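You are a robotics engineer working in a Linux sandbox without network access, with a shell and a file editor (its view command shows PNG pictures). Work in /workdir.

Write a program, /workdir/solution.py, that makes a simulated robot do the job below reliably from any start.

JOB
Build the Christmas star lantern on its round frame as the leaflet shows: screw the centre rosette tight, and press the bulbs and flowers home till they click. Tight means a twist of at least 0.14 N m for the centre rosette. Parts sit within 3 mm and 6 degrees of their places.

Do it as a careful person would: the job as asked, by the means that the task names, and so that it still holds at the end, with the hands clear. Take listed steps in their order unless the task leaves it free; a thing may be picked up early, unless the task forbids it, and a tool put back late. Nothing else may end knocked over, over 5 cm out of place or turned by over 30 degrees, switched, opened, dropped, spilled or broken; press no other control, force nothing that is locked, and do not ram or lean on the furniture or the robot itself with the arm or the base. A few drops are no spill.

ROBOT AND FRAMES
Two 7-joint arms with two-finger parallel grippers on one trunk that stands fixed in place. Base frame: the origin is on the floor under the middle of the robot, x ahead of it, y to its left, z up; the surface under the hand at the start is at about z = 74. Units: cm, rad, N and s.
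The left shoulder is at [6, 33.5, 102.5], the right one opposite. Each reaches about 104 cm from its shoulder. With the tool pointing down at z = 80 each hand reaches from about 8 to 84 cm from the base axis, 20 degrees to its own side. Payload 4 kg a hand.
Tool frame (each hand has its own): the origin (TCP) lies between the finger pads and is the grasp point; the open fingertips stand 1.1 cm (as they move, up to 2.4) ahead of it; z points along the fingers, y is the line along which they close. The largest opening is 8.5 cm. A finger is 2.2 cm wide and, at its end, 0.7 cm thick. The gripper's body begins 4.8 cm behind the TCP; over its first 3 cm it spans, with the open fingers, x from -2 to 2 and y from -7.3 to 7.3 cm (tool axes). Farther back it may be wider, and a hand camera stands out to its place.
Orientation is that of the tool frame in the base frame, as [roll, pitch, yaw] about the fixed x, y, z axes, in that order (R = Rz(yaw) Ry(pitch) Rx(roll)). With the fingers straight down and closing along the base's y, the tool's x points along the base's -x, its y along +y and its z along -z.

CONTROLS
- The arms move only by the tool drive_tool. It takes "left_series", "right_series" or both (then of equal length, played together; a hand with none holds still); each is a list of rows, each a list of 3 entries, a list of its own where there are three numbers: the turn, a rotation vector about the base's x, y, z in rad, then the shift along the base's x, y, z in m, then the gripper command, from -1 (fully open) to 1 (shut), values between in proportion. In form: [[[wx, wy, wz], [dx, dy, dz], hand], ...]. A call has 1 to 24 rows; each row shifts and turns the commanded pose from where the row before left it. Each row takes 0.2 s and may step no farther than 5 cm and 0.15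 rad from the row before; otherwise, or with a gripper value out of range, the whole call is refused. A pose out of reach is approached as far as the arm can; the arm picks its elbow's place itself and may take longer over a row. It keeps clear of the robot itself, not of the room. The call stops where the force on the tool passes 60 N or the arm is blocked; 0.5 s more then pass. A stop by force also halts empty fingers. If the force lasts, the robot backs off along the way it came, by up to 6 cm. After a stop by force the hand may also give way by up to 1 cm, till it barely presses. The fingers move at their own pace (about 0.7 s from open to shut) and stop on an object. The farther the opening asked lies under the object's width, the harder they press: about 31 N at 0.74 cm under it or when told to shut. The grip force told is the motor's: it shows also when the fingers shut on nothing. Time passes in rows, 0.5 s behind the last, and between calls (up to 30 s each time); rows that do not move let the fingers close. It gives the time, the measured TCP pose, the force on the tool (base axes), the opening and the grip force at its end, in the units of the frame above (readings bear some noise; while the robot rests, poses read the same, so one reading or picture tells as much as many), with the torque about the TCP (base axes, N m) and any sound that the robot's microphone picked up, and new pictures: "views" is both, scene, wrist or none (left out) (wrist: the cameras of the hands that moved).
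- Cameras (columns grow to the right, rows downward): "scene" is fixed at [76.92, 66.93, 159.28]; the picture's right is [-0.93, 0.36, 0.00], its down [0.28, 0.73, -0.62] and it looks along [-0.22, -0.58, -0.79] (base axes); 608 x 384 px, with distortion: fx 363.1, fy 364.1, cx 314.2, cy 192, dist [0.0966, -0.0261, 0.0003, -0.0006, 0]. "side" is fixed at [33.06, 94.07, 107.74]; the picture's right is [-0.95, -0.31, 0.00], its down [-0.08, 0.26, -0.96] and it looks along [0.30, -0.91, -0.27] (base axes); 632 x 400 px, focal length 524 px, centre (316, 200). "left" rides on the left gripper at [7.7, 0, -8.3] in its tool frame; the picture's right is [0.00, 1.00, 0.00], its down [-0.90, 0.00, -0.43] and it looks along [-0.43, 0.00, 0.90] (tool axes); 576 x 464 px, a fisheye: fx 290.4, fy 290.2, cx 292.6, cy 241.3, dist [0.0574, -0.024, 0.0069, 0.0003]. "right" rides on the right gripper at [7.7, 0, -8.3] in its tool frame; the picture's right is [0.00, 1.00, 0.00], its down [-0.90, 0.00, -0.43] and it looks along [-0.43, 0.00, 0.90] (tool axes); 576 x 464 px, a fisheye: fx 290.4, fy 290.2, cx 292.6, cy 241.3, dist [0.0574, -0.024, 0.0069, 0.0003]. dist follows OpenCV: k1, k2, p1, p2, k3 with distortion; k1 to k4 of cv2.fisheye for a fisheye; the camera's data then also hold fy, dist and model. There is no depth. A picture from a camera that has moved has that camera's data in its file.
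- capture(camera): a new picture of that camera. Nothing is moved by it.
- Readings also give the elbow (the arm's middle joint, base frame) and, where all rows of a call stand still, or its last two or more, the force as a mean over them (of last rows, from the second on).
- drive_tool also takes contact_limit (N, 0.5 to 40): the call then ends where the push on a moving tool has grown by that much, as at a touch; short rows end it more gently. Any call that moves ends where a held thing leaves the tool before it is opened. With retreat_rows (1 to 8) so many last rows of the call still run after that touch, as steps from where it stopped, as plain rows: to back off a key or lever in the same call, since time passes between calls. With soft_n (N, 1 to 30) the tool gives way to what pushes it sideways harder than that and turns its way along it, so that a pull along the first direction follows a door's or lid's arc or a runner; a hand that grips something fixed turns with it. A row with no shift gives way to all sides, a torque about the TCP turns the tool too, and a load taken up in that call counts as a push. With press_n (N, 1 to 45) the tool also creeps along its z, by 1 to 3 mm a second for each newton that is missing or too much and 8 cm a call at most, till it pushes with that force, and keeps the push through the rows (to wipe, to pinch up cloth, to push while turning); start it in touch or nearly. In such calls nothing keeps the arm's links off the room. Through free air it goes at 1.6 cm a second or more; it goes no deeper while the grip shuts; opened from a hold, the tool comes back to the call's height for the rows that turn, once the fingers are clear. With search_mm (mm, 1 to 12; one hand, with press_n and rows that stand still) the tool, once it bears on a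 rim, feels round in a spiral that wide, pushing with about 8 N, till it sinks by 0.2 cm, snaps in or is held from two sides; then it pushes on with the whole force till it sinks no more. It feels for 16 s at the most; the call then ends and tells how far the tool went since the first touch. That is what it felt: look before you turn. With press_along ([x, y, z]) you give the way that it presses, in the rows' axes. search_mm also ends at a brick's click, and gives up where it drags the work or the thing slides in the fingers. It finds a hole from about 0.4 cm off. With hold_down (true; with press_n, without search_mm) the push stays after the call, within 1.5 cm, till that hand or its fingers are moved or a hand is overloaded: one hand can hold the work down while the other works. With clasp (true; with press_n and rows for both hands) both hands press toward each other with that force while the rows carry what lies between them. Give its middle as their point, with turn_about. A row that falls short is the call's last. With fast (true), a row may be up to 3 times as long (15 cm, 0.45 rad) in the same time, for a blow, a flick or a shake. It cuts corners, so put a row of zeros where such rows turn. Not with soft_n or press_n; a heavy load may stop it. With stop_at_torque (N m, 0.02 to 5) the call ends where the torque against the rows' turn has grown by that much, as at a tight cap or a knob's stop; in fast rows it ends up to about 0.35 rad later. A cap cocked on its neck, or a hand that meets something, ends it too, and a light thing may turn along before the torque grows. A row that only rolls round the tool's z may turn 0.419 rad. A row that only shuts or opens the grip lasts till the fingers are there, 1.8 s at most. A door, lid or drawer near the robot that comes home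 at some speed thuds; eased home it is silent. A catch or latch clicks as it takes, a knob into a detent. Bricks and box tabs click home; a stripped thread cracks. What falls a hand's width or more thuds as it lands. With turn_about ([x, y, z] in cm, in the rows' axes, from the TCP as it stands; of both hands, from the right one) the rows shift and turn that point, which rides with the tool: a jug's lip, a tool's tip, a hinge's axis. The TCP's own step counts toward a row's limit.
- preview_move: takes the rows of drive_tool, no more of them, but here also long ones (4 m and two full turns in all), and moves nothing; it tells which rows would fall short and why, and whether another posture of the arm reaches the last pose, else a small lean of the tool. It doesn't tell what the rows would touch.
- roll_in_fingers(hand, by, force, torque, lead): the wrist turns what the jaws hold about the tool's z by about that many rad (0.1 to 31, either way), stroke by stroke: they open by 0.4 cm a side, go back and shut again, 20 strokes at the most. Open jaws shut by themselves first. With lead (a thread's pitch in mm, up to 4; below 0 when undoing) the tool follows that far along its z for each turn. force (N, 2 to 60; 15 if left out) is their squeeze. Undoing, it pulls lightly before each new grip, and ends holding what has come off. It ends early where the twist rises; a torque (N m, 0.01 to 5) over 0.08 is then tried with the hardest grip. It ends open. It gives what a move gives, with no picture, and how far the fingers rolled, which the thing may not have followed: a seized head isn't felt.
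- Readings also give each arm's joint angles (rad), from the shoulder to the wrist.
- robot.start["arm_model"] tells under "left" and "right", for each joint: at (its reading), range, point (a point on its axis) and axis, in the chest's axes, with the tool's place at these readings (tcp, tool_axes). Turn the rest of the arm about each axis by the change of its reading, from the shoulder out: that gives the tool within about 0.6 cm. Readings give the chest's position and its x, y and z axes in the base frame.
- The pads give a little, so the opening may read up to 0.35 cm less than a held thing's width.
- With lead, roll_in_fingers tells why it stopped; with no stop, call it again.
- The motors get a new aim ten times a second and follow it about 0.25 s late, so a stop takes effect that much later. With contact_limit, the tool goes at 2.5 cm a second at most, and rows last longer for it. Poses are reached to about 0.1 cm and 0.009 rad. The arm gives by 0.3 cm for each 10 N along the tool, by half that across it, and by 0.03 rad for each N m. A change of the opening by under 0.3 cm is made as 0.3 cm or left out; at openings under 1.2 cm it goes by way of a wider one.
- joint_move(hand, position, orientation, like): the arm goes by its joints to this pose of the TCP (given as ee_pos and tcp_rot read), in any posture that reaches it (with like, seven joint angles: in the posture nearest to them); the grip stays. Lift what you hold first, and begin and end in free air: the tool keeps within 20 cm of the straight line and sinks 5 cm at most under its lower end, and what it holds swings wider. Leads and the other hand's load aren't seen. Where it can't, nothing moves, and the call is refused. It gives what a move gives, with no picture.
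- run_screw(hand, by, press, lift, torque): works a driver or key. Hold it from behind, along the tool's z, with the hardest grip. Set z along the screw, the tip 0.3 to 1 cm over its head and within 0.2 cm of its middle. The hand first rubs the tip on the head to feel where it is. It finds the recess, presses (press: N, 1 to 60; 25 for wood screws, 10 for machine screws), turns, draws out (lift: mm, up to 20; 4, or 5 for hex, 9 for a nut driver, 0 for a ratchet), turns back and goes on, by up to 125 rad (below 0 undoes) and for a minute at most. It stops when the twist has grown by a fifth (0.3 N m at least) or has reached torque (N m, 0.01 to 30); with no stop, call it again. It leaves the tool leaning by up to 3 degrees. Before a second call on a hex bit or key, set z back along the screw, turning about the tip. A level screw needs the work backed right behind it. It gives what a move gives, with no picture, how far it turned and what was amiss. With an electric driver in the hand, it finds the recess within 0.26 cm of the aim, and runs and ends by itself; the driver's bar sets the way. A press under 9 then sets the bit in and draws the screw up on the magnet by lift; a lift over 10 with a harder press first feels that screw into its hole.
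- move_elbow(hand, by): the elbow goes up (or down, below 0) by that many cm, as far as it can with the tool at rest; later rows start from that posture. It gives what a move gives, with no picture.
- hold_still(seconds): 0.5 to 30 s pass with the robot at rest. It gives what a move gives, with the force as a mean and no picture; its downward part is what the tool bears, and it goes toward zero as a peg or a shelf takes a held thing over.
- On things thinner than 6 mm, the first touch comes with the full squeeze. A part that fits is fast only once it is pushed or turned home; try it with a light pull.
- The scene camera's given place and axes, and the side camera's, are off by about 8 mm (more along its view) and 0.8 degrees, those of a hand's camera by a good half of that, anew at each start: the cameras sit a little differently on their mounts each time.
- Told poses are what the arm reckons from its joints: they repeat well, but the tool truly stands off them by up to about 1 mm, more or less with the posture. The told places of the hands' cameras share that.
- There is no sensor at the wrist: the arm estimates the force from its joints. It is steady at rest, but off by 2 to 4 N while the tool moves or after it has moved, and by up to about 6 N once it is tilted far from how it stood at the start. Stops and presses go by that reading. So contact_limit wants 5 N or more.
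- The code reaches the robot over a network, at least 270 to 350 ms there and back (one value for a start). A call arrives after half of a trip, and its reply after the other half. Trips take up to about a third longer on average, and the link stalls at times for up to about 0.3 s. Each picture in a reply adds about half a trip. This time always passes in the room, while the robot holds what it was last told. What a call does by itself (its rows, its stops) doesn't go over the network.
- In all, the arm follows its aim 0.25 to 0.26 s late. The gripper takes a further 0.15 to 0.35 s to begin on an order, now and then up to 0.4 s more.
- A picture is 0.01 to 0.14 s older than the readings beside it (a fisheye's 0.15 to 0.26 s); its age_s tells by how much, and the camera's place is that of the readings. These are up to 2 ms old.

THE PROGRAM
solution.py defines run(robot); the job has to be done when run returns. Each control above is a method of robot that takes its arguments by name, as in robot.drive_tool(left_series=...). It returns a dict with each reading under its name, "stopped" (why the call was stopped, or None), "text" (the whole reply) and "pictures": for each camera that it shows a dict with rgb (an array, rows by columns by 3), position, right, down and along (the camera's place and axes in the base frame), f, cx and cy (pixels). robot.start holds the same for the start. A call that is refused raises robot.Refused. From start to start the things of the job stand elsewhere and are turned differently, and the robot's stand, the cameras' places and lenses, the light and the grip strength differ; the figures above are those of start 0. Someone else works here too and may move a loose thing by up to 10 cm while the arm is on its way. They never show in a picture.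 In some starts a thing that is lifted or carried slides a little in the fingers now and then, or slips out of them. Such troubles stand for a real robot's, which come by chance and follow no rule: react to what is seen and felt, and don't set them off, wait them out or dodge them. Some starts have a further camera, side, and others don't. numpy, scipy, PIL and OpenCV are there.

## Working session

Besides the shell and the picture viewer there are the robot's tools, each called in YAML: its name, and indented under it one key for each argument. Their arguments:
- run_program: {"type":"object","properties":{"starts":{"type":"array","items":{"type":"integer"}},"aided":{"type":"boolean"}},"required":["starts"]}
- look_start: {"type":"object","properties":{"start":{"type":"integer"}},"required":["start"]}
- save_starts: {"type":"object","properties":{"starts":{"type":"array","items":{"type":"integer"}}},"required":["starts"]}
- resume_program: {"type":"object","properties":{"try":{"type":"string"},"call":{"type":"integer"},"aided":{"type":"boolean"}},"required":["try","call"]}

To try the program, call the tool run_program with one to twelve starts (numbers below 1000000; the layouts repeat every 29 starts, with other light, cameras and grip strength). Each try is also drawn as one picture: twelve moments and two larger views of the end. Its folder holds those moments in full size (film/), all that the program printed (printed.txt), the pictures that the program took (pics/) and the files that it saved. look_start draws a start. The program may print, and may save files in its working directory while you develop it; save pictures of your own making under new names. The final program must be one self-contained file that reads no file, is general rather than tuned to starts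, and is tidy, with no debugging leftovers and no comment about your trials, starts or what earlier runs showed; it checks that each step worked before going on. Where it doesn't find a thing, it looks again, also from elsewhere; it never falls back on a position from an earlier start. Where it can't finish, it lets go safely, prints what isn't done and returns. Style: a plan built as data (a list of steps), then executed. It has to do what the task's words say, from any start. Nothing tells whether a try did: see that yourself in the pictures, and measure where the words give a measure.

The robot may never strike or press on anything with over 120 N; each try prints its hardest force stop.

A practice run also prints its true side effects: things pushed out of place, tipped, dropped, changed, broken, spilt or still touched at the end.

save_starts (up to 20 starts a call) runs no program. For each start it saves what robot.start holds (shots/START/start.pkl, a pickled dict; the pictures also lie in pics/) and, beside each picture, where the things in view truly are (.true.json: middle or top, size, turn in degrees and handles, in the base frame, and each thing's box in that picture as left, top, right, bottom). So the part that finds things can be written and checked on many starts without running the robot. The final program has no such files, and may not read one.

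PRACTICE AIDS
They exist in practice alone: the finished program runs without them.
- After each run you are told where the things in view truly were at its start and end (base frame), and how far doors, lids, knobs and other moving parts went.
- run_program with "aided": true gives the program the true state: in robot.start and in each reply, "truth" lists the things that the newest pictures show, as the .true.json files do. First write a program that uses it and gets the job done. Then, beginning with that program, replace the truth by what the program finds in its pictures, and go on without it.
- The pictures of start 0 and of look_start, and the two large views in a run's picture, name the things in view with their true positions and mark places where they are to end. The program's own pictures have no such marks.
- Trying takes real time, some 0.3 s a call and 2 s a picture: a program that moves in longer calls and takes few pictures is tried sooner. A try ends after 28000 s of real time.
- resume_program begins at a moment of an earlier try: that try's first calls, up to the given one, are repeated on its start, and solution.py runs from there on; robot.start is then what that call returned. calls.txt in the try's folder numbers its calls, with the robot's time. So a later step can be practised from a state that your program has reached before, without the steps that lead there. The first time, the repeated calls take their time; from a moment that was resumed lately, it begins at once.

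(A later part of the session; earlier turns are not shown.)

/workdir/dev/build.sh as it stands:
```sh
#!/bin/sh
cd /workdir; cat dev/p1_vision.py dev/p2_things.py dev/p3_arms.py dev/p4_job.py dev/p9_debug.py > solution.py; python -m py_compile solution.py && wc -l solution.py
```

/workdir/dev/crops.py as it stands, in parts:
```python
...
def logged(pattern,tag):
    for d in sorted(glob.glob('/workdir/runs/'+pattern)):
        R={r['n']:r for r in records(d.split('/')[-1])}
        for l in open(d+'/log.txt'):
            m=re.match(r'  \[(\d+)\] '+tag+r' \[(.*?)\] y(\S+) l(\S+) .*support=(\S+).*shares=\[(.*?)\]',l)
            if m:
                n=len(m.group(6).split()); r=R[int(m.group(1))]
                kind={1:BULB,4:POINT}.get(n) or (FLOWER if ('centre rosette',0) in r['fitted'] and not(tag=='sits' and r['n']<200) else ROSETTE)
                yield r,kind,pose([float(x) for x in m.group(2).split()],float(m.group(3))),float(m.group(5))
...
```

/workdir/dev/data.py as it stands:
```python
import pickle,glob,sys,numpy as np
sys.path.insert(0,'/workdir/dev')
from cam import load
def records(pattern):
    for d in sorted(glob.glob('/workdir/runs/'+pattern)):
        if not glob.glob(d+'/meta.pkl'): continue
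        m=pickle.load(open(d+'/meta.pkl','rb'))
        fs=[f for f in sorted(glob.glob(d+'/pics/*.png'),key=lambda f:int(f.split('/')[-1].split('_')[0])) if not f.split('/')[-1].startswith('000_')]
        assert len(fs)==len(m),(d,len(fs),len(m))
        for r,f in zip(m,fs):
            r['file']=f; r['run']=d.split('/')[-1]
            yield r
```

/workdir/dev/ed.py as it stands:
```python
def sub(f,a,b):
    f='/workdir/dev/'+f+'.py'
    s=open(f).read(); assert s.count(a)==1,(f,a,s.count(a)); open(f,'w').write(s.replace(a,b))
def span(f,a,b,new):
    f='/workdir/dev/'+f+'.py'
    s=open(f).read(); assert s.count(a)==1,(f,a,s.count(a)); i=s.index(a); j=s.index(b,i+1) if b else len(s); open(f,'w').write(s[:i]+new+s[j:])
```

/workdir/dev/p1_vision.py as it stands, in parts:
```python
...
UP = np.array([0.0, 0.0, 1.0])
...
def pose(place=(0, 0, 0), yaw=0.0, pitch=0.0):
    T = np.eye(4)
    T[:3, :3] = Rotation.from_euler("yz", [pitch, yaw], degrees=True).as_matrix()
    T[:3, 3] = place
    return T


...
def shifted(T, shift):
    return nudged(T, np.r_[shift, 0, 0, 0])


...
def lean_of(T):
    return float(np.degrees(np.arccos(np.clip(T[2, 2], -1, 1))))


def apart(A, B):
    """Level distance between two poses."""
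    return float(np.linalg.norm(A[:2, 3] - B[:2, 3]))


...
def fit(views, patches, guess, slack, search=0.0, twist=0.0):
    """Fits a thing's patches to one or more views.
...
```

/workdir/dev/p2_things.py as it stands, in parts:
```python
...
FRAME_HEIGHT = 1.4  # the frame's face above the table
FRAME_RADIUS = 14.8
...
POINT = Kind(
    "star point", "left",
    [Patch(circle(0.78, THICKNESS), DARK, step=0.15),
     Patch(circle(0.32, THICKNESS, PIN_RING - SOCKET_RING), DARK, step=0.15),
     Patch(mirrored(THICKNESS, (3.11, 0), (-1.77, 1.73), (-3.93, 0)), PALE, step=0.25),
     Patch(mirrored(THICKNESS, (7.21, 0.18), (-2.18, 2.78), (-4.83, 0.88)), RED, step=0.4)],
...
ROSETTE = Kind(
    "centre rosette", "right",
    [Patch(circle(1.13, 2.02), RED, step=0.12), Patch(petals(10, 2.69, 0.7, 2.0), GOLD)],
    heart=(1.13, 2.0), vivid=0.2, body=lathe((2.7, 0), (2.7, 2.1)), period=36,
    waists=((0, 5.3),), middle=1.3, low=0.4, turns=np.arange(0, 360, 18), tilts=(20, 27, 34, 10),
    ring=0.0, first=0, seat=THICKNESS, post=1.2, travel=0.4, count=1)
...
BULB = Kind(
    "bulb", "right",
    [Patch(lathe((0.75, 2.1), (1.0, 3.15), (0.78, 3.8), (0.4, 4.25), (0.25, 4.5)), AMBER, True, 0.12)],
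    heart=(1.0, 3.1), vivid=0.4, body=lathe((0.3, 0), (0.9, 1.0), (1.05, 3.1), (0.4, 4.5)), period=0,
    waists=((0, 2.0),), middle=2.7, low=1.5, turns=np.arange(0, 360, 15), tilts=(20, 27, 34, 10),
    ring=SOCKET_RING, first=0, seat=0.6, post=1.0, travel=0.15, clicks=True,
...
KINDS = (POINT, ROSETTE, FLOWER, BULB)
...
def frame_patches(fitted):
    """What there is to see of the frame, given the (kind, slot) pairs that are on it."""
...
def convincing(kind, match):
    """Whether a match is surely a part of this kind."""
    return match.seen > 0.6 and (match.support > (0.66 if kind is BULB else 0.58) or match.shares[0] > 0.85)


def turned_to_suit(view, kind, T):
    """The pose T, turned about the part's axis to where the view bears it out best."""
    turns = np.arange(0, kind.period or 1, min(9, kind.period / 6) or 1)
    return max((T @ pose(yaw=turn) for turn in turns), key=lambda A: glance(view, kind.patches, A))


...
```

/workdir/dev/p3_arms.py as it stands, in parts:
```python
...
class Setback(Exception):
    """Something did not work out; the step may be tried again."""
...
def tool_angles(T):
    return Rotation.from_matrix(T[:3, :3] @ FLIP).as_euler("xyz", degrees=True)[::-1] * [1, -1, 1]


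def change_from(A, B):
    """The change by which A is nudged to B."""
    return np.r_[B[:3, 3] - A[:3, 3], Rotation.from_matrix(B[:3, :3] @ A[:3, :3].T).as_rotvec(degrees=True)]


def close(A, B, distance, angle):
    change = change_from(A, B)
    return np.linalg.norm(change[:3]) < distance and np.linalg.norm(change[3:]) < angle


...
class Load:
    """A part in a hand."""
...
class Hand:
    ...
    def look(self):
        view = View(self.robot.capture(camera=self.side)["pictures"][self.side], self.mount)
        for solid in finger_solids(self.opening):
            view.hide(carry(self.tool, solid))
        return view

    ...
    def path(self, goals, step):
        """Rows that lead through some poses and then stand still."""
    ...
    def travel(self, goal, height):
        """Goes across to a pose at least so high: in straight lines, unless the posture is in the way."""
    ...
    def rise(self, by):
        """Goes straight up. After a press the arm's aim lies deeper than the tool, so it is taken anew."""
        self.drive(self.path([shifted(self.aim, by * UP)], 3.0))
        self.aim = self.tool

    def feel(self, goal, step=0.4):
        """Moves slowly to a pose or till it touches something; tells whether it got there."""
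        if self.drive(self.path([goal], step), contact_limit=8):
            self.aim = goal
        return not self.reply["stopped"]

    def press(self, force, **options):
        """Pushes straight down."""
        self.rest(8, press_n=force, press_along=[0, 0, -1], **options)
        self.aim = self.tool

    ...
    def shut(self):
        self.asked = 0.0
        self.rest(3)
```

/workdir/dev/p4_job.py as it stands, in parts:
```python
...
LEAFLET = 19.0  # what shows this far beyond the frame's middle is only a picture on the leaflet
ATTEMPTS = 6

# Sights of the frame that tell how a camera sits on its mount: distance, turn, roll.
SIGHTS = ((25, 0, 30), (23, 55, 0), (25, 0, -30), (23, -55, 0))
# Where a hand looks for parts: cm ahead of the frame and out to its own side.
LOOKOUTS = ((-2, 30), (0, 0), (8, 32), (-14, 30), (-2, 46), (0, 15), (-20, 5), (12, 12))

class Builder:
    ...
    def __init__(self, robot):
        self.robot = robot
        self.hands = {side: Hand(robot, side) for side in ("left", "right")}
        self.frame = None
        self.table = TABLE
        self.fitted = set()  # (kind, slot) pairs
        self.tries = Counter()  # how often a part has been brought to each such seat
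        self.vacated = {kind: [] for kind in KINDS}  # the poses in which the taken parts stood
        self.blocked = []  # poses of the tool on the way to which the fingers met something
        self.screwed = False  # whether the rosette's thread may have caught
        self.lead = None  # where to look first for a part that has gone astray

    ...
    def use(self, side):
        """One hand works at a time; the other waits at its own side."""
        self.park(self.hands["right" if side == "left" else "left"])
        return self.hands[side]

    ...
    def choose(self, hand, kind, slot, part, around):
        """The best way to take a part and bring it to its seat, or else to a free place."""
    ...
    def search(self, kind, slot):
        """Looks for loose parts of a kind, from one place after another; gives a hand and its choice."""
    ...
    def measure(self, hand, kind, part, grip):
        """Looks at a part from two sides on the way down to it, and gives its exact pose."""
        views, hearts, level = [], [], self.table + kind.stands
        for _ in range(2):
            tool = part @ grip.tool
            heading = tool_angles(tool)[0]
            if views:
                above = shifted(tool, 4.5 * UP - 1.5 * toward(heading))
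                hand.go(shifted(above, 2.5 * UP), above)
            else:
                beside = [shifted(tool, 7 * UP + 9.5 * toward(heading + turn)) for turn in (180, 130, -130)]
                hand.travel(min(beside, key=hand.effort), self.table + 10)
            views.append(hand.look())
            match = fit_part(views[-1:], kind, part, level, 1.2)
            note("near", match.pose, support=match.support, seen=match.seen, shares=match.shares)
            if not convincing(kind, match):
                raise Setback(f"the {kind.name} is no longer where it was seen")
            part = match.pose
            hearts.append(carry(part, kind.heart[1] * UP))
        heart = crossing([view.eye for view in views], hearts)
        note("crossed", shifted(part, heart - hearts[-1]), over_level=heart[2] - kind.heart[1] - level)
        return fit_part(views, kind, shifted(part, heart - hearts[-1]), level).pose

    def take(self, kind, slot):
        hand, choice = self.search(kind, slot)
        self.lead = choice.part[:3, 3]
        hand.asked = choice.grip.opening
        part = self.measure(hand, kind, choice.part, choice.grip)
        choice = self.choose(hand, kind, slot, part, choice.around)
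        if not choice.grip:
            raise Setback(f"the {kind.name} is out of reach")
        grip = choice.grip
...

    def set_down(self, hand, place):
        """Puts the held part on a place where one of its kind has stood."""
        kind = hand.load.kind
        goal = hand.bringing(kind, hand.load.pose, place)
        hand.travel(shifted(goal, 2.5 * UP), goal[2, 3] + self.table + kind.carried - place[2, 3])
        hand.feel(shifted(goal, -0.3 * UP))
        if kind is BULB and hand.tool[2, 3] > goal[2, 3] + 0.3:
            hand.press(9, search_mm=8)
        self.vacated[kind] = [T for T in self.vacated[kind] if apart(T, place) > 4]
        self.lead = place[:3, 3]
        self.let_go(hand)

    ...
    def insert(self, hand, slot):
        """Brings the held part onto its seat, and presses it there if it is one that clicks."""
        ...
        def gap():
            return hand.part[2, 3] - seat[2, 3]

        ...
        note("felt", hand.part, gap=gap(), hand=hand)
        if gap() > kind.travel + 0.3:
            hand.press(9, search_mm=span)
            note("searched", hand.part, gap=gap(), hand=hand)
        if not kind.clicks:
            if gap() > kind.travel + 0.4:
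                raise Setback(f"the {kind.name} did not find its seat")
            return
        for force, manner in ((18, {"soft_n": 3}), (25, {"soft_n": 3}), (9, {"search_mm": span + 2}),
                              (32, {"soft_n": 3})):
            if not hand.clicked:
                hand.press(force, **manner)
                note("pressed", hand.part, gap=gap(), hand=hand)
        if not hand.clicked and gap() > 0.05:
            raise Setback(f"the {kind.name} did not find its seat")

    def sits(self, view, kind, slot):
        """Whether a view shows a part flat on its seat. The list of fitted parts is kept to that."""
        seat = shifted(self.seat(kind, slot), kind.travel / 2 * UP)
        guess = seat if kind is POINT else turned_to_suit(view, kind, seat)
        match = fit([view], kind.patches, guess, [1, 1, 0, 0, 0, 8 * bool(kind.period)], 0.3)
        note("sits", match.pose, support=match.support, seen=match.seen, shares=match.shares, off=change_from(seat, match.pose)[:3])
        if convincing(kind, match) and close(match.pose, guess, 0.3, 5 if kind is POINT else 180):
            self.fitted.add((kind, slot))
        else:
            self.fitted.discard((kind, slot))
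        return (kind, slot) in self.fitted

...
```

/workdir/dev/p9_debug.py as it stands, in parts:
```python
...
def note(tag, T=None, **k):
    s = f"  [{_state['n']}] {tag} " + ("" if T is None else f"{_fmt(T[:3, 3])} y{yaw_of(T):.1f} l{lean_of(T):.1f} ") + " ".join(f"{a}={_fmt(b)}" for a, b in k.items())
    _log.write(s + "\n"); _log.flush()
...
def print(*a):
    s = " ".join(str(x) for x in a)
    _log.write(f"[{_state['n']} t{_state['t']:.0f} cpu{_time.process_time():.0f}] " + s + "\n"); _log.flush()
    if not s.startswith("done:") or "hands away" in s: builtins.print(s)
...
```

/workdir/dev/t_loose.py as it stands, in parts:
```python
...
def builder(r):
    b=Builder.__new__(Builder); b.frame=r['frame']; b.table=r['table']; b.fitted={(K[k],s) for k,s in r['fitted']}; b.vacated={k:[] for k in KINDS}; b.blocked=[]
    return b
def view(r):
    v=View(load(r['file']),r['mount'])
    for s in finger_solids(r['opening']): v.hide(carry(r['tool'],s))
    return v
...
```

View /workdir/dev/m1.png

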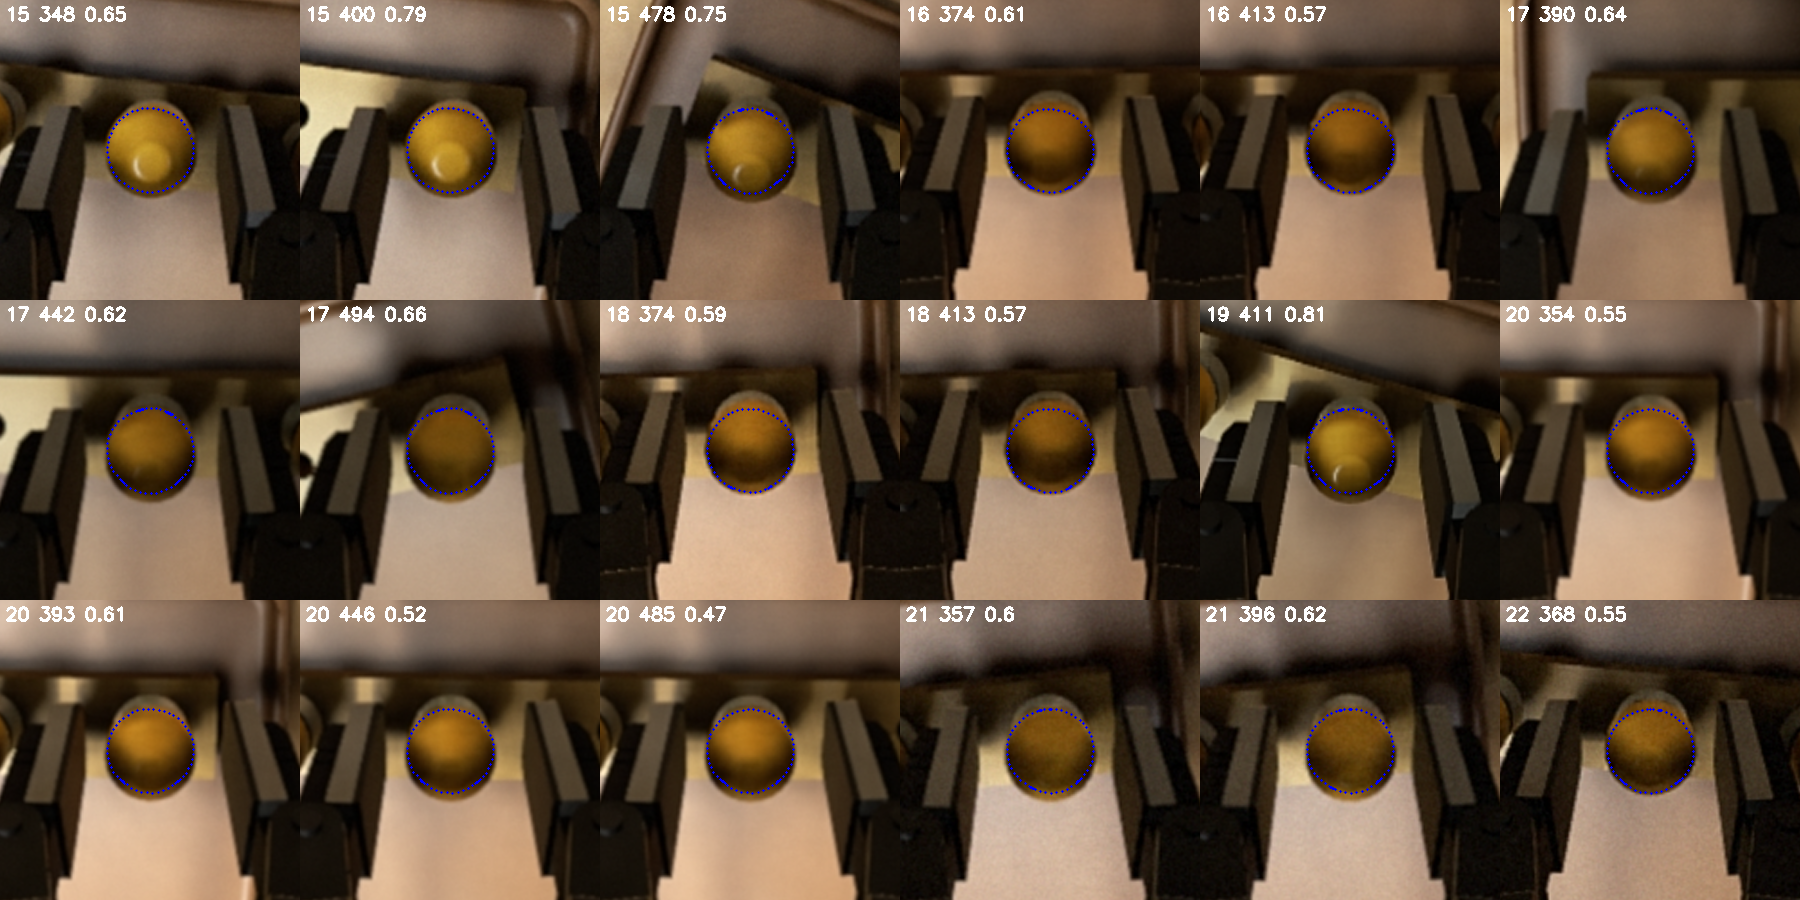

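```bash
cd /workdir; cat > dev/t_sits.py <<'EOF'
import sys; sys.path.insert(0,'dev')
from t_loose import *
from collections import defaultdict
S=defaultdict(list)
for r in records(sys.argv[1]):
    if r['frame'] is None or r['kind'] or r['n']<24: continue
    b=builder(r); v=view(r)
    if np.linalg.norm(v.eye[:2]-b.frame[:2,3])>16: continue
    m=fit([v], frame_patches(b.fitted), b.frame, [1, 1, 0.1, 0, 0, 3], 0.8, 2)
    if m.support<0.6 or m.seen<0.3: continue
    b.frame=shifted(m.pose,(b.table+FRAME_HEIGHT-m.pose[2,3])*UP)
    first=True
    for kind in KINDS:
        for slot in range(kind.count):
            there=(kind,slot) in b.fitted
            if not there and first: first=False; continue     # may just have been fitted
            if there and kind is POINT and (ROSETTE,0) in b.fitted: continue
            seat=shifted(b.seat(kind,slot),kind.travel/2*UP)
            if np.linalg.norm(v.eye[:2]-seat[:2,3])>13: continue
            guess = seat if kind is POINT else turned_to_suit(v, kind, seat)
            m = fit([v], kind.patches, guess, [1, 1, 0, 0, 0, 8 * bool(kind.period)], 0.3)
            if m.seen>0.6: S[kind.name,there].append((m.support,m.shares[0],apart(m.pose,seat)))
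for k,x in sorted(S.items()):
    x=np.array(x); print(k,len(x),'support',np.percentile(x[:,0],[0,1,5,50,95,99,100]).round(2),'heart',np.percentile(x[:,1],[0,5,50,95,100]).round(2),'off',np.percentile(x[:,2],[5,50,99,100]).round(2))
EOF
python dev/t_sits.py '02[56]*'
```

```text
('bulb', False) 656 support [0.   0.   0.   0.21 0.41 0.48 0.56] heart [0.   0.   0.2  0.39 0.5 ] off [0.13 0.46 1.11 1.45]
('bulb', True) 102 support [0.66 0.68 0.73 0.88 1.   1.   1.  ] heart [0.66 0.73 0.88 1.   1.  ] off [0.01 0.09 0.16 0.17]
('centre rosette', False) 70 support [0.02 0.03 0.04 0.09 0.14 0.18 0.22] heart [0.   0.   0.07 0.16 0.22] off [0.07 0.48 0.82 0.93]
('centre rosette', True) 139 support [0.65 0.66 0.76 0.88 0.97 0.98 0.99] heart [0.36 0.57 0.95 1.   1.  ] off [0.02 0.09 0.2  0.21]
('flower', False) 356 support [0.04 0.05 0.06 0.08 0.11 0.13 0.16] heart [0.   0.14 0.18 0.24 0.29] off [0.24 0.63 0.98 1.01]
('flower', True) 183 support [0.53 0.57 0.61 1.   1.   1.   1.01] heart [0.65 0.98 1.   1.   1.  ] off [0.05 0.1  0.17 0.17]
('star point', False) 74 support [0.06 0.06 0.08 0.14 0.17 0.18 0.19] heart [0.06 0.11 0.25 0.53 0.59] off [0.35 0.45 0.76 0.77]
('star point', True) 218 support [0.36 0.4  0.53 0.88 0.96 0.98 0.99] heart [0.16 0.31 0.7  1.   1.  ] off [0.02 0.09 0.17 0.17]
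```

```bash
cd /workdir; python - <<'EOF'
import sys; sys.path.insert(0,'dev')
from ed import *
sub('p2_things','''def turned_to_suit(''','''def still_there(match):
    """Whether a match bears out a part that was seen at that place just before."""
    return match.seen > 0.5 and match.support > 0.3


def turned_to_suit(''')
sub('p4_job','''            if not convincing(kind, match):
                raise Setback(f"the {kind.name} is no longer''','''            if not still_there(match):
                raise Setback(f"the {kind.name} is no longer''')
span('p4_job','    def take(self','    def set_down(','''    def grasp(self, hand, kind, slot, choice):
        """Shuts the fingers on a chosen part, and gives the choice as it was made from close by."""
        hand.asked = choice.grip.opening
        part = self.measure(hand, kind, choice.part, choice.grip)
        choice = self.choose(hand, kind, slot, part, choice.around)
        if not choice.grip:
            raise Setback(f"the {kind.name} is out of reach")
        grip = choice.grip
        goal, hand.asked = part @ grip.tool, grip.opening
        hand.travel(shifted(goal, 3 * UP), goal[2, 3] + 4.5)
        if not hand.feel(goal, 0.5) and hand.tool[2, 3] > goal[2, 3] + 0.4:
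            raise Setback(f"something is in the fingers' way at the {kind.name}")
        match = fit([hand.look()], kind.patches, part, [1, 1, 0, 0, 0, 3], 0.8)
        note("last", match.pose, support=match.support, seen=match.seen, shares=match.shares, moved=change_from(part, match.pose))
        if not still_there(match) or apart(match.pose, part) > 0.6:
            raise Setback(f"the {kind.name} is not between the fingers")
        held = np.linalg.inv(hand.tool) @ part
        hand.shut()
        note("shut", part, opening=hand.opening, width=grip.width, cost=choice.cost, off=change_from(goal, hand.tool)[:3], tilt=tool_angles(goal))
        if abs(hand.opening - grip.width) > 0.7:
            raise Setback(f"the fingers missed the {kind.name}")
        hand.load = Load(kind, held, grip.width, grip.opening)
        return choice

    def take(self, kind, slot):
        hand, choice = self.search(kind, slot)
        self.lead = choice.part[:3, 3]
        try:
            choice = self.grasp(hand, kind, slot, choice)
        except Setback:
            self.blocked.append(choice.part @ choice.grip.tool)
            raise
        self.lead = None
        if apart(choice.part, self.frame) > FRAME_RADIUS + 3 and lean_of(choice.part) < 1:
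            self.vacated[kind].append(choice.part)
        hand.rise(self.table + kind.carried - choice.part[2, 3])
        if choice.aside is not None:
            self.set_down(hand, choice.aside)
            raise Setback(f"the {kind.name} was hemmed in, and is now set aside")
        return hand

''')
sub('p4_job','self.blocked = []  # poses of the tool on the way to which the fingers met something','self.blocked = []  # poses of the tool with which a part could not be taken')
span('p4_job','        for force, manner in ((18','        if not hand.clicked and gap() > 0.05','''        for force, manner, least in PRESSES:
            if not hand.clicked and gap() > least:
                hand.press(force, **manner)
                note("pressed", hand.part, gap=gap(), hand=hand)
''')
sub('p4_job','''ATTEMPTS = 6
''','''ATTEMPTS = 6

# How a part is pressed till it clicks: the force, the manner, and the least gap to its seat at which
# that is of use. Below it, the part has slid up in the fingers, which would only bear on the frame.
PRESSES = ((18, {"soft_n": 3}, -1.0), (25, {"soft_n": 3}, -0.2), (9, {"search_mm": 6}, 0.25), (32, {"soft_n": 3}, -0.2))
''')
sub('p4_job','''        if convincing(kind, match) and close(match.pose, guess, 0.3, 5 if kind is POINT else 180):''','''        shown = match.seen > 0.5 and match.support > (0.55 if kind is BULB else 0.4)
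        if shown and close(match.pose, guess, 0.3, 5 if kind is POINT else 180):''')
EOF
sh dev/build.sh; grep -h 'near' runs/02[56]*/log.txt | grep 'shares=\[[0-9.]*\]' | sed 's/.*support=//;s/ .*//' | sort -n | head -5 | xargs
cat > dev/t_last.py <<'EOF'
import sys; sys.path.insert(0,'dev')
from crops import *
from collections import defaultdict
S=defaultdict(list)
for r,k,T,s in logged('026*','last'):
    m=fit([view(r)], k.patches, T, [1, 1, 0, 0, 0, 3], 0.8); S[k.name].append((m.support,m.seen,apart(m.pose,T)))
for k,x in S.items(): x=np.array(x); print(k,len(x),x.min(0).round(2),np.percentile(x,5,axis=0).round(2),x.max(0).round(2))
EOF
python dev/t_last.py
```

```text
1368 solution.py
0.76 0.8 0.8 0.81 0.81
star point 40 [0.65 1.   0.  ] [0.71 1.   0.  ] [0.96 1.   0.01]
centre rosette 8 [0.67 1.   0.  ] [0.7 1.  0. ] [0.85 1.   0.01]
flower 40 [0.91 1.   0.  ] [0.92 1.   0.  ] [0.97 1.   0.01]
bulb 56 [0.45 1.   0.  ] [0.47 1.   0.  ] [0.81 1.   0.08]
```

run_program:
  starts: [16,20,22,23,24,25,26,27,28,29]
  aided: true

```text
start 16: the program ran to its end; ended at 924 s after 474 calls; force stops 0; side effects: none; picture: runs/027_start16/film.png
truly, at the start (base frame, cm): round lantern frame middle [64.5, -0.3, 76.1], turned -87.0 degrees; star point middle [57.9, 41.4, 75.4], turned -86.0 degrees; star point middle [58.9, 33.0, 75.4], turned -83.0 degrees; star point middle [60.0, 24.6, 75.4], turned -80.0 degrees; star point middle [72.0, 39.0, 75.4], turned 94.0 degrees; star point middle [73.1, 30.4, 75.4], turned 97.0 degrees; lantern bulb middle [74.9, -23.9, 77.0], turned -89.0 degrees; shell flower middle [55.9, -25.3, 75.5], turned -89.0 degrees; lantern bulb middle [75.0, -28.4, 77.0], turned -89.0 degrees; shell flower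 middle [56.1, -33.3, 75.5], turned -89.0 degrees; lantern bulb middle [75.1, -32.9, 77.0], turned -89.0 degrees; shell flower middle [56.3, -41.3, 75.5], turned -89.0 degrees; lantern bulb middle [75.2, -37.4, 77.0], turned -89.0 degrees; shell flower middle [65.4, -25.1, 75.5], turned -89.0 degrees; lantern bulb middle [75.3, -41.9, 77.0], turned -89.0 degrees; shell flower middle [65.6, -33.1, 75.5], turned -89.0 degrees
truly, at the end (base frame, cm): round lantern frame middle [64.4, -0.3, 76.1], turned -88.0 degrees; star point middle [71.2, 0.0, 76.2], turned -88.0 degrees; star point middle [57.5, -5.2, 76.2], turned 128.0 degrees; star point middle [66.2, -7.6, 76.2], turned -160.0 degrees; star point middle [57.0, 3.9, 76.2], turned 56.0 degrees; star point middle [65.6, 7.1, 76.2], turned -16.0 degrees; lantern bulb middle [65.8, -6.6, 78.2], turned -83.0 degrees; shell flower middle [52.7, -0.8, 76.3], turned -65.0 degrees; lantern bulb middle [58.0, 3.3, 78.2], turned -47.0 degrees; shell flower middle [60.6, -10.8, 76.3], turned -84.0 degrees; lantern bulb middle [70.1, -0.1, 78.2], turned -56.0 degrees; shell flower middle [72.5, -6.4, 76.3], turned -56.0 degrees; lantern bulb middle [65.3, 6.0, 78.2], turned -59.0 degrees; shell flower middle [59.7, 9.7, 76.3], turned -47.0 degrees; lantern bulb middle [58.3, -4.5, 78.2], turned -66.0 degrees; shell flower middle [72.0, 6.3, 76.3], turned -74.0 degrees
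lay star point 2: the star point is no longer where it was seen
done: take the hands away

start 20: the program ran to its end; ended at 870 s after 478 calls; force stops 0; side effects: none; picture: runs/027_start20/film.png
truly, at the start (base frame, cm): round lantern frame middle [65.4, 6.3, 76.1], turned -91.0 degrees; star point middle [59.3, 47.1, 75.4], turned -98.0 degrees; star point middle [58.6, 38.7, 75.4], turned -95.0 degrees; star point middle [58.0, 30.3, 75.4], turned -92.0 degrees; star point middle [72.6, 42.0, 75.4], turned 82.0 degrees; star point middle [71.9, 33.3, 75.4], turned 85.0 degrees; lantern bulb middle [72.3, -17.5, 77.0], turned -91.0 degrees; shell flower middle [53.3, -18.2, 75.5], turned -91.0 degrees; lantern bulb middle [72.2, -22.0, 77.0], turned -91.0 degrees; shell flower middle [53.2, -26.2, 75.5], turned -91.0 degrees; lantern bulb middle [72.2, -26.5, 77.0], turned -91.0 degrees; shell flower middle [53.0, -34.2, 75.5], turned -91.0 degrees; lantern bulb middle [72.1, -31.0, 77.0], turned -91.0 degrees; shell flower middle [62.8, -18.4, 75.5], turned -91.0 degrees; lantern bulb middle [72.0, -35.5, 77.0], turned -91.0 degrees; shell flower middle [62.7, -26.4, 75.5], turned -91.0 degrees
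truly, at the end (base frame, cm): round lantern frame middle [65.3, 6.3, 76.1], turned -91.0 degrees; star point middle [66.6, -1.1, 76.2], turned -163.0 degrees; star point middle [66.9, 13.6, 76.2], turned -19.0 degrees; star point middle [72.1, 6.1, 76.2], turned -91.0 degrees; star point middle [58.1, 1.9, 76.2], turned 125.0 degrees; star point middle [58.3, 11.0, 76.2], turned 53.0 degrees; lantern bulb middle [66.3, 0.0, 78.2], turned -73.0 degrees; shell flower middle [73.0, -0.2, 76.3], turned -104.0 degrees; lantern bulb middle [59.0, 2.5, 78.2], turned -70.0 degrees; shell flower middle [53.6, 6.5, 76.3], turned -25.0 degrees; lantern bulb middle [59.1, 10.3, 78.2], turned -53.0 degrees; shell flower middle [60.8, -3.9, 76.3], turned -87.0 degrees; lantern bulb middle [66.6, 12.5, 78.2], turned -51.0 degrees; shell flower middle [73.3, 12.5, 76.3], turned -78.0 degrees; lantern bulb middle [71.0, 6.2, 78.2], turned -62.0 degrees; shell flower middle [61.3, 16.6, 76.3], turned -51.0 degrees
done: take the hands away

start 22: the program ran to its end; ended at 857 s after 469 calls; force stops 0; side effects: none; picture: runs/027_start22/film.png
truly, at the start (base frame, cm): round lantern frame middle [65.5, 5.5, 76.1], turned -90.0 degrees; star point middle [59.8, 45.6, 75.4], turned -95.0 degrees; star point middle [59.5, 37.2, 75.4], turned -92.0 degrees; star point middle [59.2, 28.7, 75.4], turned -89.0 degrees; star point middle [73.3, 41.0, 75.4], turned 85.0 degrees; star point middle [73.0, 32.3, 75.4], turned 88.0 degrees; lantern bulb middle [75.7, -20.0, 77.0], turned -95.0 degrees; shell flower middle [56.7, -19.2, 75.5], turned -95.0 degrees; lantern bulb middle [75.3, -24.5, 77.0], turned -95.0 degrees; shell flower middle [55.9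, -27.1, 75.5], turned -95.0 degrees; lantern bulb middle [74.8, -28.9, 77.0], turned -95.0 degrees; shell flower middle [55.1, -35.1, 75.5], turned -95.0 degrees; lantern bulb middle [74.4, -33.4, 77.0], turned -95.0 degrees; shell flower middle [66.1, -20.1, 75.5], turned -95.0 degrees; lantern bulb middle [74.0, -37.9, 77.0], turned -95.0 degrees; shell flower middle [65.4, -28.0, 75.5], turned -95.0 degrees
truly, at the end (base frame, cm): round lantern frame middle [65.5, 5.5, 76.1], turned -90.0 degrees; star point middle [67.0, -1.8, 76.2], turned -162.0 degrees; star point middle [58.3, 1.0, 76.2], turned 126.0 degrees; star point middle [72.3, 5.5, 76.2], turned -90.0 degrees; star point middle [58.3, 10.0, 76.2], turned 54.0 degrees; star point middle [67.0, 12.9, 76.2], turned -18.0 degrees; lantern bulb middle [66.6, -0.8, 78.2], turned -77.0 degrees; shell flower middle [53.8, 5.5, 76.3], turned -66.0 degrees; lantern bulb middle [59.2, 1.6, 78.2], turned -74.0 degrees; shell flower middle [61.2, -4.8, 76.3], turned -81.0 degrees; lantern bulb middle [59.2, 9.4, 78.2], turned -57.0 degrees; shell flower middle [73.3, -0.9, 76.3], turned -64.0 degrees; lantern bulb middle [71.2, 5.5, 78.2], turned -66.0 degrees; shell flower middle [73.3, 11.8, 76.3], turned -76.0 degrees; lantern bulb middle [66.6, 11.8, 78.2], turned -55.0 degrees; shell flower middle [61.2, 15.8, 76.3], turned -50.0 degrees
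done: take the hands away

start 23: the program ran to its end; ended at 878 s after 490 calls; force stops 0; side effects: none; picture: runs/027_start23/film.png
truly, at the start (base frame, cm): round lantern frame middle [65.0, 15.1, 76.1], turned -91.0 degrees; star point middle [58.1, 56.4, 75.4], turned -87.0 degrees; star point middle [59.0, 48.0, 75.4], turned -84.0 degrees; star point middle [59.9, 39.7, 75.4], turned -81.0 degrees; star point middle [72.2, 53.8, 75.4], turned 93.0 degrees; star point middle [73.1, 45.2, 75.4], turned 96.0 degrees; lantern bulb middle [76.1, -8.2, 77.0], turned -92.0 degrees; shell flower middle [57.0, -8.6, 75.5], turned -92.0 degrees; lantern bulb middle [75.9, -12.7, 77.0], turned -92.0 degrees; shell flower middle [56.8, -16.6, 75.5], turned -92.0 degrees; lantern bulb middle [75.8, -17.2, 77.0], turned -92.0 degrees; shell flower middle [56.5, -24.6, 75.5], turned -92.0 degrees; lantern bulb middle [75.6, -21.7, 77.0], turned -92.0 degrees; shell flower middle [66.5, -8.9, 75.5], turned -92.0 degrees; lantern bulb middle [75.5, -26.2, 77.0], turned -92.0 degrees; shell flower middle [66.3, -16.9, 75.5], turned -92.0 degrees
truly, at the end (base frame, cm): round lantern frame middle [65.0, 15.0, 76.1], turned -92.0 degrees; star point middle [66.2, 7.6, 76.2], turned -164.0 degrees; star point middle [66.6, 22.2, 76.2], turned -20.0 degrees; star point middle [71.8, 14.8, 76.2], turned -92.0 degrees; star point middle [57.7, 10.6, 76.2], turned 124.0 degrees; star point middle [58.0, 19.7, 76.2], turned 52.0 degrees; lantern bulb middle [65.9, 8.7, 78.2], turned -75.0 degrees; shell flower middle [53.3, 15.3, 76.3], turned -69.0 degrees; lantern bulb middle [58.6, 11.3, 78.2], turned -72.0 degrees; shell flower middle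 [60.4, 4.8, 76.3], turned -87.0 degrees; lantern bulb middle [58.8, 19.0, 78.2], turned -54.0 degrees; shell flower middle [72.6, 8.4, 76.3], turned -60.0 degrees; lantern bulb middle [66.3, 21.2, 78.2], turned -66.0 degrees; shell flower middle [61.0, 25.4, 76.3], turned -96.0 degrees; lantern bulb middle [70.6, 14.8, 78.2], turned -49.0 degrees; shell flower middle [73.0, 21.1, 76.3], turned -33.0 degrees
press flower 2 home: the flower is not between the fingers
done: take the hands away

start 24: the program ran to its end; ended at 903 s after 468 calls; force stops 0; side effects: none; picture: runs/027_start24/film.png
truly, at the start (base frame, cm): round lantern frame middle [65.2, 4.3, 76.1], turned -92.0 degrees; star point middle [59.3, 45.8, 75.4], turned -91.0 degrees; star point middle [59.6, 37.4, 75.4], turned -88.0 degrees; star point middle [59.9, 28.9, 75.4], turned -85.0 degrees; star point middle [73.2, 42.2, 75.4], turned 89.0 degrees; star point middle [73.4, 33.5, 75.4], turned 92.0 degrees; lantern bulb middle [75.2, -19.8, 77.0], turned -93.0 degrees; shell flower middle [56.2, -19.9, 75.5], turned -93.0 degrees; lantern bulb middle [75.0, -24.3, 77.0], turned -93.0 degrees; shell flower middle [55.8, -27.8, 75.5], turned -93.0 degrees; lantern bulb middle [74.7, -28.8, 77.0], turned -93.0 degrees; shell flower middle [55.4, -35.8, 75.5], turned -93.0 degrees; lantern bulb middle [74.5, -33.3, 77.0], turned -93.0 degrees; shell flower middle [65.6, -20.3, 75.5], turned -93.0 degrees; lantern bulb middle [74.3, -37.8, 77.0], turned -93.0 degrees; shell flower middle [65.2, -28.3, 75.5], turned -93.0 degrees
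truly, at the end (base frame, cm): round lantern frame middle [65.2, 4.6, 76.1], turned -93.0 degrees; star point middle [66.3, -2.8, 76.2], turned -165.0 degrees; star point middle [72.0, 4.2, 76.2], turned -93.0 degrees; star point middle [57.7, 0.4, 76.2], turned 123.0 degrees; star point middle [58.3, 9.4, 76.2], turned 51.0 degrees; star point middle [67.0, 11.8, 76.2], turned -21.0 degrees; lantern bulb middle [66.0, -1.8, 78.2], turned -77.0 degrees; shell flower middle [53.5, 5.2, 76.3], turned -70.0 degrees; lantern bulb middle [58.7, 1.0, 78.2], turned -61.0 degrees; shell flower middle [60.4, -5.5, 76.3], turned -44.0 degrees; lantern bulb middle [59.1, 8.8, 78.2], turned -57.0 degrees; shell flower middle [72.7, -2.2, 76.3], turned -62.0 degrees; lantern bulb middle [70.8, 4.3, 78.2], turned -66.0 degrees; shell flower middle [73.3, 10.5, 76.3], turned -79.0 degrees; lantern bulb middle [66.6, 10.8, 78.2], turned -55.0 degrees; shell flower middle [61.4, 15.0, 76.3], turned -42.0 degrees
done: take the hands away

start 25: the program ran to its end; ended at 899 s after 479 calls; force stops 0; side effects: none; picture: runs/027_start25/film.png
truly, at the start (base frame, cm): round lantern frame middle [59.3, 10.0, 76.1], turned -92.0 degrees; star point middle [52.4, 50.9, 75.4], turned -88.0 degrees; star point middle [53.1, 42.4, 75.4], turned -85.0 degrees; star point middle [53.8, 34.0, 75.4], turned -82.0 degrees; star point middle [66.4, 47.9, 75.4], turned 92.0 degrees; star point middle [67.2, 39.3, 75.4], turned 95.0 degrees; lantern bulb middle [69.9, -14.0, 77.0], turned -96.0 degrees; shell flower middle [50.9, -13.2, 75.5], turned -96.0 degrees; lantern bulb middle [69.5, -18.5, 77.0], turned -96.0 degrees; shell flower middle [50.1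, -21.1, 75.5], turned -96.0 degrees; lantern bulb middle [69.0, -23.0, 77.0], turned -96.0 degrees; shell flower middle [49.3, -29.1, 75.5], turned -96.0 degrees; lantern bulb middle [68.6, -27.5, 77.0], turned -96.0 degrees; shell flower middle [60.3, -14.1, 75.5], turned -96.0 degrees; lantern bulb middle [68.1, -31.9, 77.0], turned -96.0 degrees; shell flower middle [59.6, -22.0, 75.5], turned -96.0 degrees
truly, at the end (base frame, cm): round lantern frame middle [59.3, 9.9, 76.1], turned -92.0 degrees; star point middle [60.5, 2.5, 76.2], turned -164.0 degrees; star point middle [66.2, 9.6, 76.2], turned -92.0 degrees; star point middle [61.1, 17.2, 76.2], turned -21.0 degrees; star point middle [51.9, 5.7, 76.2], turned 124.0 degrees; star point middle [52.4, 14.8, 76.2], turned 52.0 degrees; lantern bulb middle [60.2, 3.6, 78.2], turned -80.0 degrees; shell flower middle [47.6, 10.4, 76.3], turned -118.0 degrees; lantern bulb middle [52.9, 6.3, 78.2], turned -77.0 degrees; shell flower middle [54.6, -0.2, 76.3], turned -46.0 degrees; lantern bulb middle [53.2, 14.1, 78.2], turned -59.0 degrees; shell flower middle [66.9, 3.2, 76.3], turned -105.0 degrees; lantern bulb middle [60.7, 16.1, 78.2], turned -56.0 degrees; shell flower middle [67.4, 15.9, 76.3], turned -76.0 degrees; lantern bulb middle [65.0, 9.7, 78.2], turned -54.0 degrees; shell flower middle [55.5, 20.4, 76.3], turned -52.0 degrees
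lay star point 1: the star point is no longer where it was seen
done: take the hands away

start 26: the program ran to its end; ended at 863 s after 483 calls; force stops 0; side effects: none; picture: runs/027_start26/film.png
truly, at the start (base frame, cm): round lantern frame middle [65.1, 6.1, 76.1], turned -93.0 degrees; star point middle [58.6, 45.0, 75.4], turned -93.0 degrees; star point middle [58.6, 36.5, 75.4], turned -90.0 degrees; star point middle [58.6, 28.1, 75.4], turned -87.0 degrees; star point middle [72.3, 40.9, 75.4], turned 87.0 degrees; star point middle [72.3, 32.2, 75.4], turned 90.0 degrees; lantern bulb middle [72.7, -16.4, 77.0], turned -90.0 degrees; shell flower middle [53.8, -17.4, 75.5], turned -90.0 degrees; lantern bulb middle [72.8, -20.9, 77.0], turned -90.0 degrees; shell flower middle [53.8, -25.4, 75.5], turned -90.0 degrees; lantern bulb middle [72.8, -25.4, 77.0], turned -90.0 degrees; shell flower middle [53.8, -33.4, 75.5], turned -90.0 degrees; lantern bulb middle [72.8, -29.9, 77.0], turned -90.0 degrees; shell flower middle [63.3, -17.4, 75.5], turned -90.0 degrees; lantern bulb middle [72.8, -34.4, 77.0], turned -90.0 degrees; shell flower middle [63.3, -25.4, 75.5], turned -90.0 degrees
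truly, at the end (base frame, cm): round lantern frame middle [65.0, 6.2, 76.1], turned -93.0 degrees; star point middle [66.0, -1.2, 76.2], turned -165.0 degrees; star point middle [71.8, 5.8, 76.2], turned -93.0 degrees; star point middle [66.9, 13.4, 76.2], turned -21.0 degrees; star point middle [57.6, 2.1, 76.2], turned 122.0 degrees; star point middle [58.2, 11.2, 76.2], turned 51.0 degrees; lantern bulb middle [65.7, -0.1, 78.2], turned -75.0 degrees; shell flower middle [53.3, 6.9, 76.3], turned -71.0 degrees; lantern bulb middle [58.5, 2.7, 78.2], turned -72.0 degrees; shell flower middle [60.1, -3.8, 76.3], turned -44.0 degrees; lantern bulb middle [59.0, 10.5, 78.2], turned -54.0 degrees; shell flower middle [72.4, -0.6, 76.3], turned -17.0 degrees; lantern bulb middle [66.5, 12.4, 78.2], turned -51.0 degrees; shell flower middle [73.2, 12.1, 76.3], turned -80.0 degrees; lantern bulb middle [70.7, 5.9, 78.2], turned -63.0 degrees; shell flower middle [61.4, 16.7, 76.3], turned -53.0 degrees
lay star point 1: the star point is not between the fingers
done: take the hands away

start 27: the program ran to its end; ended at 886 s after 470 calls; force stops 0; side effects: none; picture: runs/027_start27/film.png
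truly, at the start (base frame, cm): round lantern frame middle [65.2, 5.2, 76.1], turned -90.0 degrees; star point middle [57.9, 44.9, 75.4], turned -94.0 degrees; star point middle [57.8, 36.5, 75.4], turned -91.0 degrees; star point middle [57.7, 28.1, 75.4], turned -88.0 degrees; star point middle [71.6, 40.7, 75.4], turned 86.0 degrees; star point middle [71.5, 32.1, 75.4], turned 89.0 degrees; lantern bulb middle [73.3, -18.2, 77.0], turned -95.0 degrees; shell flower middle [54.2, -17.6, 75.5], turned -95.0 degrees; lantern bulb middle [72.9, -22.7, 77.0], turned -95.0 degrees; shell flower middle [53.5, -25.5, 75.5], turned -95.0 degrees; lantern bulb middle [72.5, -27.2, 77.0], turned -95.0 degrees; shell flower middle [52.9, -33.5, 75.5], turned -95.0 degrees; lantern bulb middle [72.1, -31.7, 77.0], turned -95.0 degrees; shell flower middle [63.7, -18.4, 75.5], turned -95.0 degrees; lantern bulb middle [71.7, -36.2, 77.0], turned -95.0 degrees; shell flower middle [63.0, -26.4, 75.5], turned -95.0 degrees
truly, at the end (base frame, cm): round lantern frame middle [65.1, 5.2, 76.1], turned -90.0 degrees; star point middle [66.6, -2.2, 76.2], turned -162.0 degrees; star point middle [71.9, 5.1, 76.2], turned -90.0 degrees; star point middle [57.9, 0.6, 76.2], turned 126.0 degrees; star point middle [57.9, 9.7, 76.2], turned 54.0 degrees; star point middle [66.6, 12.5, 76.2], turned -18.0 degrees; lantern bulb middle [66.2, -1.1, 78.2], turned -77.0 degrees; shell flower middle [53.3, 5.2, 76.3], turned -67.0 degrees; lantern bulb middle [58.8, 1.3, 78.2], turned -74.0 degrees; shell flower middle [60.8, -5.1, 76.3], turned -41.0 degrees; lantern bulb middle [58.8, 9.1, 78.2], turned -58.0 degrees; shell flower middle [72.9, -1.2, 76.3], turned -103.0 degrees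; lantern bulb middle [70.7, 5.2, 78.2], turned -66.0 degrees; shell flower middle [72.9, 11.5, 76.3], turned -76.0 degrees; lantern bulb middle [66.2, 11.4, 78.2], turned -54.0 degrees; shell flower middle [60.8, 15.4, 76.3], turned -50.0 degrees
done: take the hands away

start 28: the program ran to its end; ended at 919 s after 478 calls; force stops 0; side effects: none; picture: runs/027_start28/film.png
truly, at the start (base frame, cm): round lantern frame middle [58.7, 9.8, 76.1], turned -88.0 degrees; star point middle [53.5, 50.1, 75.4], turned -92.0 degrees; star point middle [53.6, 41.7, 75.4], turned -89.0 degrees; star point middle [53.7, 33.2, 75.4], turned -86.0 degrees; star point middle [67.3, 46.2, 75.4], turned 88.0 degrees; star point middle [67.4, 37.5, 75.4], turned 91.0 degrees; lantern bulb middle [70.6, -11.6, 77.0], turned -87.0 degrees; shell flower middle [51.7, -13.7, 75.5], turned -87.0 degrees; lantern bulb middle [70.8, -16.1, 77.0], turned -87.0 degrees; shell flower middle [52.1, -21.7, 75.5], turned -87.0 degrees; lantern bulb middle [71.1, -20.6, 77.0], turned -87.0 degrees; shell flower middle [52.6, -29.7, 75.5], turned -87.0 degrees; lantern bulb middle [71.4, -25.1, 77.0], turned -87.0 degrees; shell flower middle [61.2, -13.1, 75.5], turned -87.0 degrees; lantern bulb middle [71.6, -29.6, 77.0], turned -87.0 degrees; shell flower middle [61.6, -21.1, 75.5], turned -87.0 degrees
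truly, at the end (base frame, cm): round lantern frame middle [58.4, 9.5, 76.1], turned -89.0 degrees; star point middle [60.1, 2.2, 76.2], turned -161.0 degrees; star point middle [51.4, 4.8, 76.2], turned 128.0 degrees; star point middle [65.3, 9.7, 76.2], turned -88.0 degrees; star point middle [51.2, 13.9, 76.2], turned 55.0 degrees; star point middle [59.8, 16.9, 76.2], turned -17.0 degrees; lantern bulb middle [59.7, 3.2, 78.2], turned -67.0 degrees; shell flower middle [46.7, 9.2, 76.3], turned -66.0 degrees; lantern bulb middle [52.3, 5.4, 78.2], turned -94.0 degrees; shell flower middle [54.5, -0.9, 76.3], turned -39.0 degrees; lantern bulb middle [52.1, 13.2, 78.2], turned -61.0 degrees; shell flower middle [66.4, 3.3, 76.3], turned -102.0 degrees; lantern bulb middle [59.4, 15.8, 78.2], turned -43.0 degrees; shell flower middle [66.1, 16.0, 76.3], turned -75.0 degrees; lantern bulb middle [64.1, 9.6, 78.2], turned -55.0 degrees; shell flower middle [53.9, 19.6, 76.3], turned -48.0 degrees
lay star point 1: the star point is no longer where it was seen
done: take the hands away

start 29: the program ran to its end; ended at 874 s after 471 calls; force stops 0; side effects: none; picture: runs/027_start29/film.png
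truly, at the start (base frame, cm): round lantern frame middle [64.5, 4.8, 76.1], turned -88.0 degrees; star point middle [57.4, 46.1, 75.4], turned -89.0 degrees; star point middle [57.9, 37.7, 75.4], turned -86.0 degrees; star point middle [58.4, 29.2, 75.4], turned -83.0 degrees; star point middle [71.3, 42.8, 75.4], turned 91.0 degrees; star point middle [71.8, 34.2, 75.4], turned 94.0 degrees; lantern bulb middle [74.7, -18.7, 77.0], turned -92.0 degrees; shell flower middle [55.7, -19.1, 75.5], turned -92.0 degrees; lantern bulb middle [74.6, -23.2, 77.0], turned -92.0 degrees; shell flower middle [55.5, -27.1, 75.5], turned -92.0 degrees; lantern bulb middle [74.5, -27.7, 77.0], turned -92.0 degrees; shell flower middle [55.2, -35.1, 75.5], turned -92.0 degrees; lantern bulb middle [74.3, -32.2, 77.0], turned -92.0 degrees; shell flower middle [65.2, -19.4, 75.5], turned -92.0 degrees; lantern bulb middle [74.2, -36.7, 77.0], turned -92.0 degrees; shell flower middle [65.0, -27.4, 75.5], turned -92.0 degrees
truly, at the end (base frame, cm): round lantern frame middle [64.5, 4.8, 76.1], turned -88.0 degrees; star point middle [66.2, -2.5, 76.2], turned -160.0 degrees; star point middle [71.2, 5.0, 76.2], turned -88.0 degrees; star point middle [57.5, 0.1, 76.2], turned 127.0 degrees; star point middle [57.2, 9.2, 76.2], turned 55.0 degrees; star point middle [65.8, 12.2, 76.2], turned -16.0 degrees; lantern bulb middle [65.8, -1.4, 78.2], turned -72.0 degrees; shell flower middle [52.8, 4.5, 76.3], turned -61.0 degrees; lantern bulb middle [58.3, 0.8, 78.2], turned -55.0 degrees; shell flower middle [60.5, -5.6, 76.3], turned -39.0 degrees; lantern bulb middle [58.1, 8.5, 78.2], turned -52.0 degrees; shell flower middle [72.5, -1.3, 76.3], turned -60.0 degrees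; lantern bulb middle [70.1, 5.0, 78.2], turned -60.0 degrees; shell flower middle [72.1, 11.4, 76.3], turned -71.0 degrees; lantern bulb middle [65.4, 11.1, 78.2], turned -57.0 degrees; shell flower middle [59.9, 15.0, 76.3], turned -48.0 degrees
done: take the hands away
```

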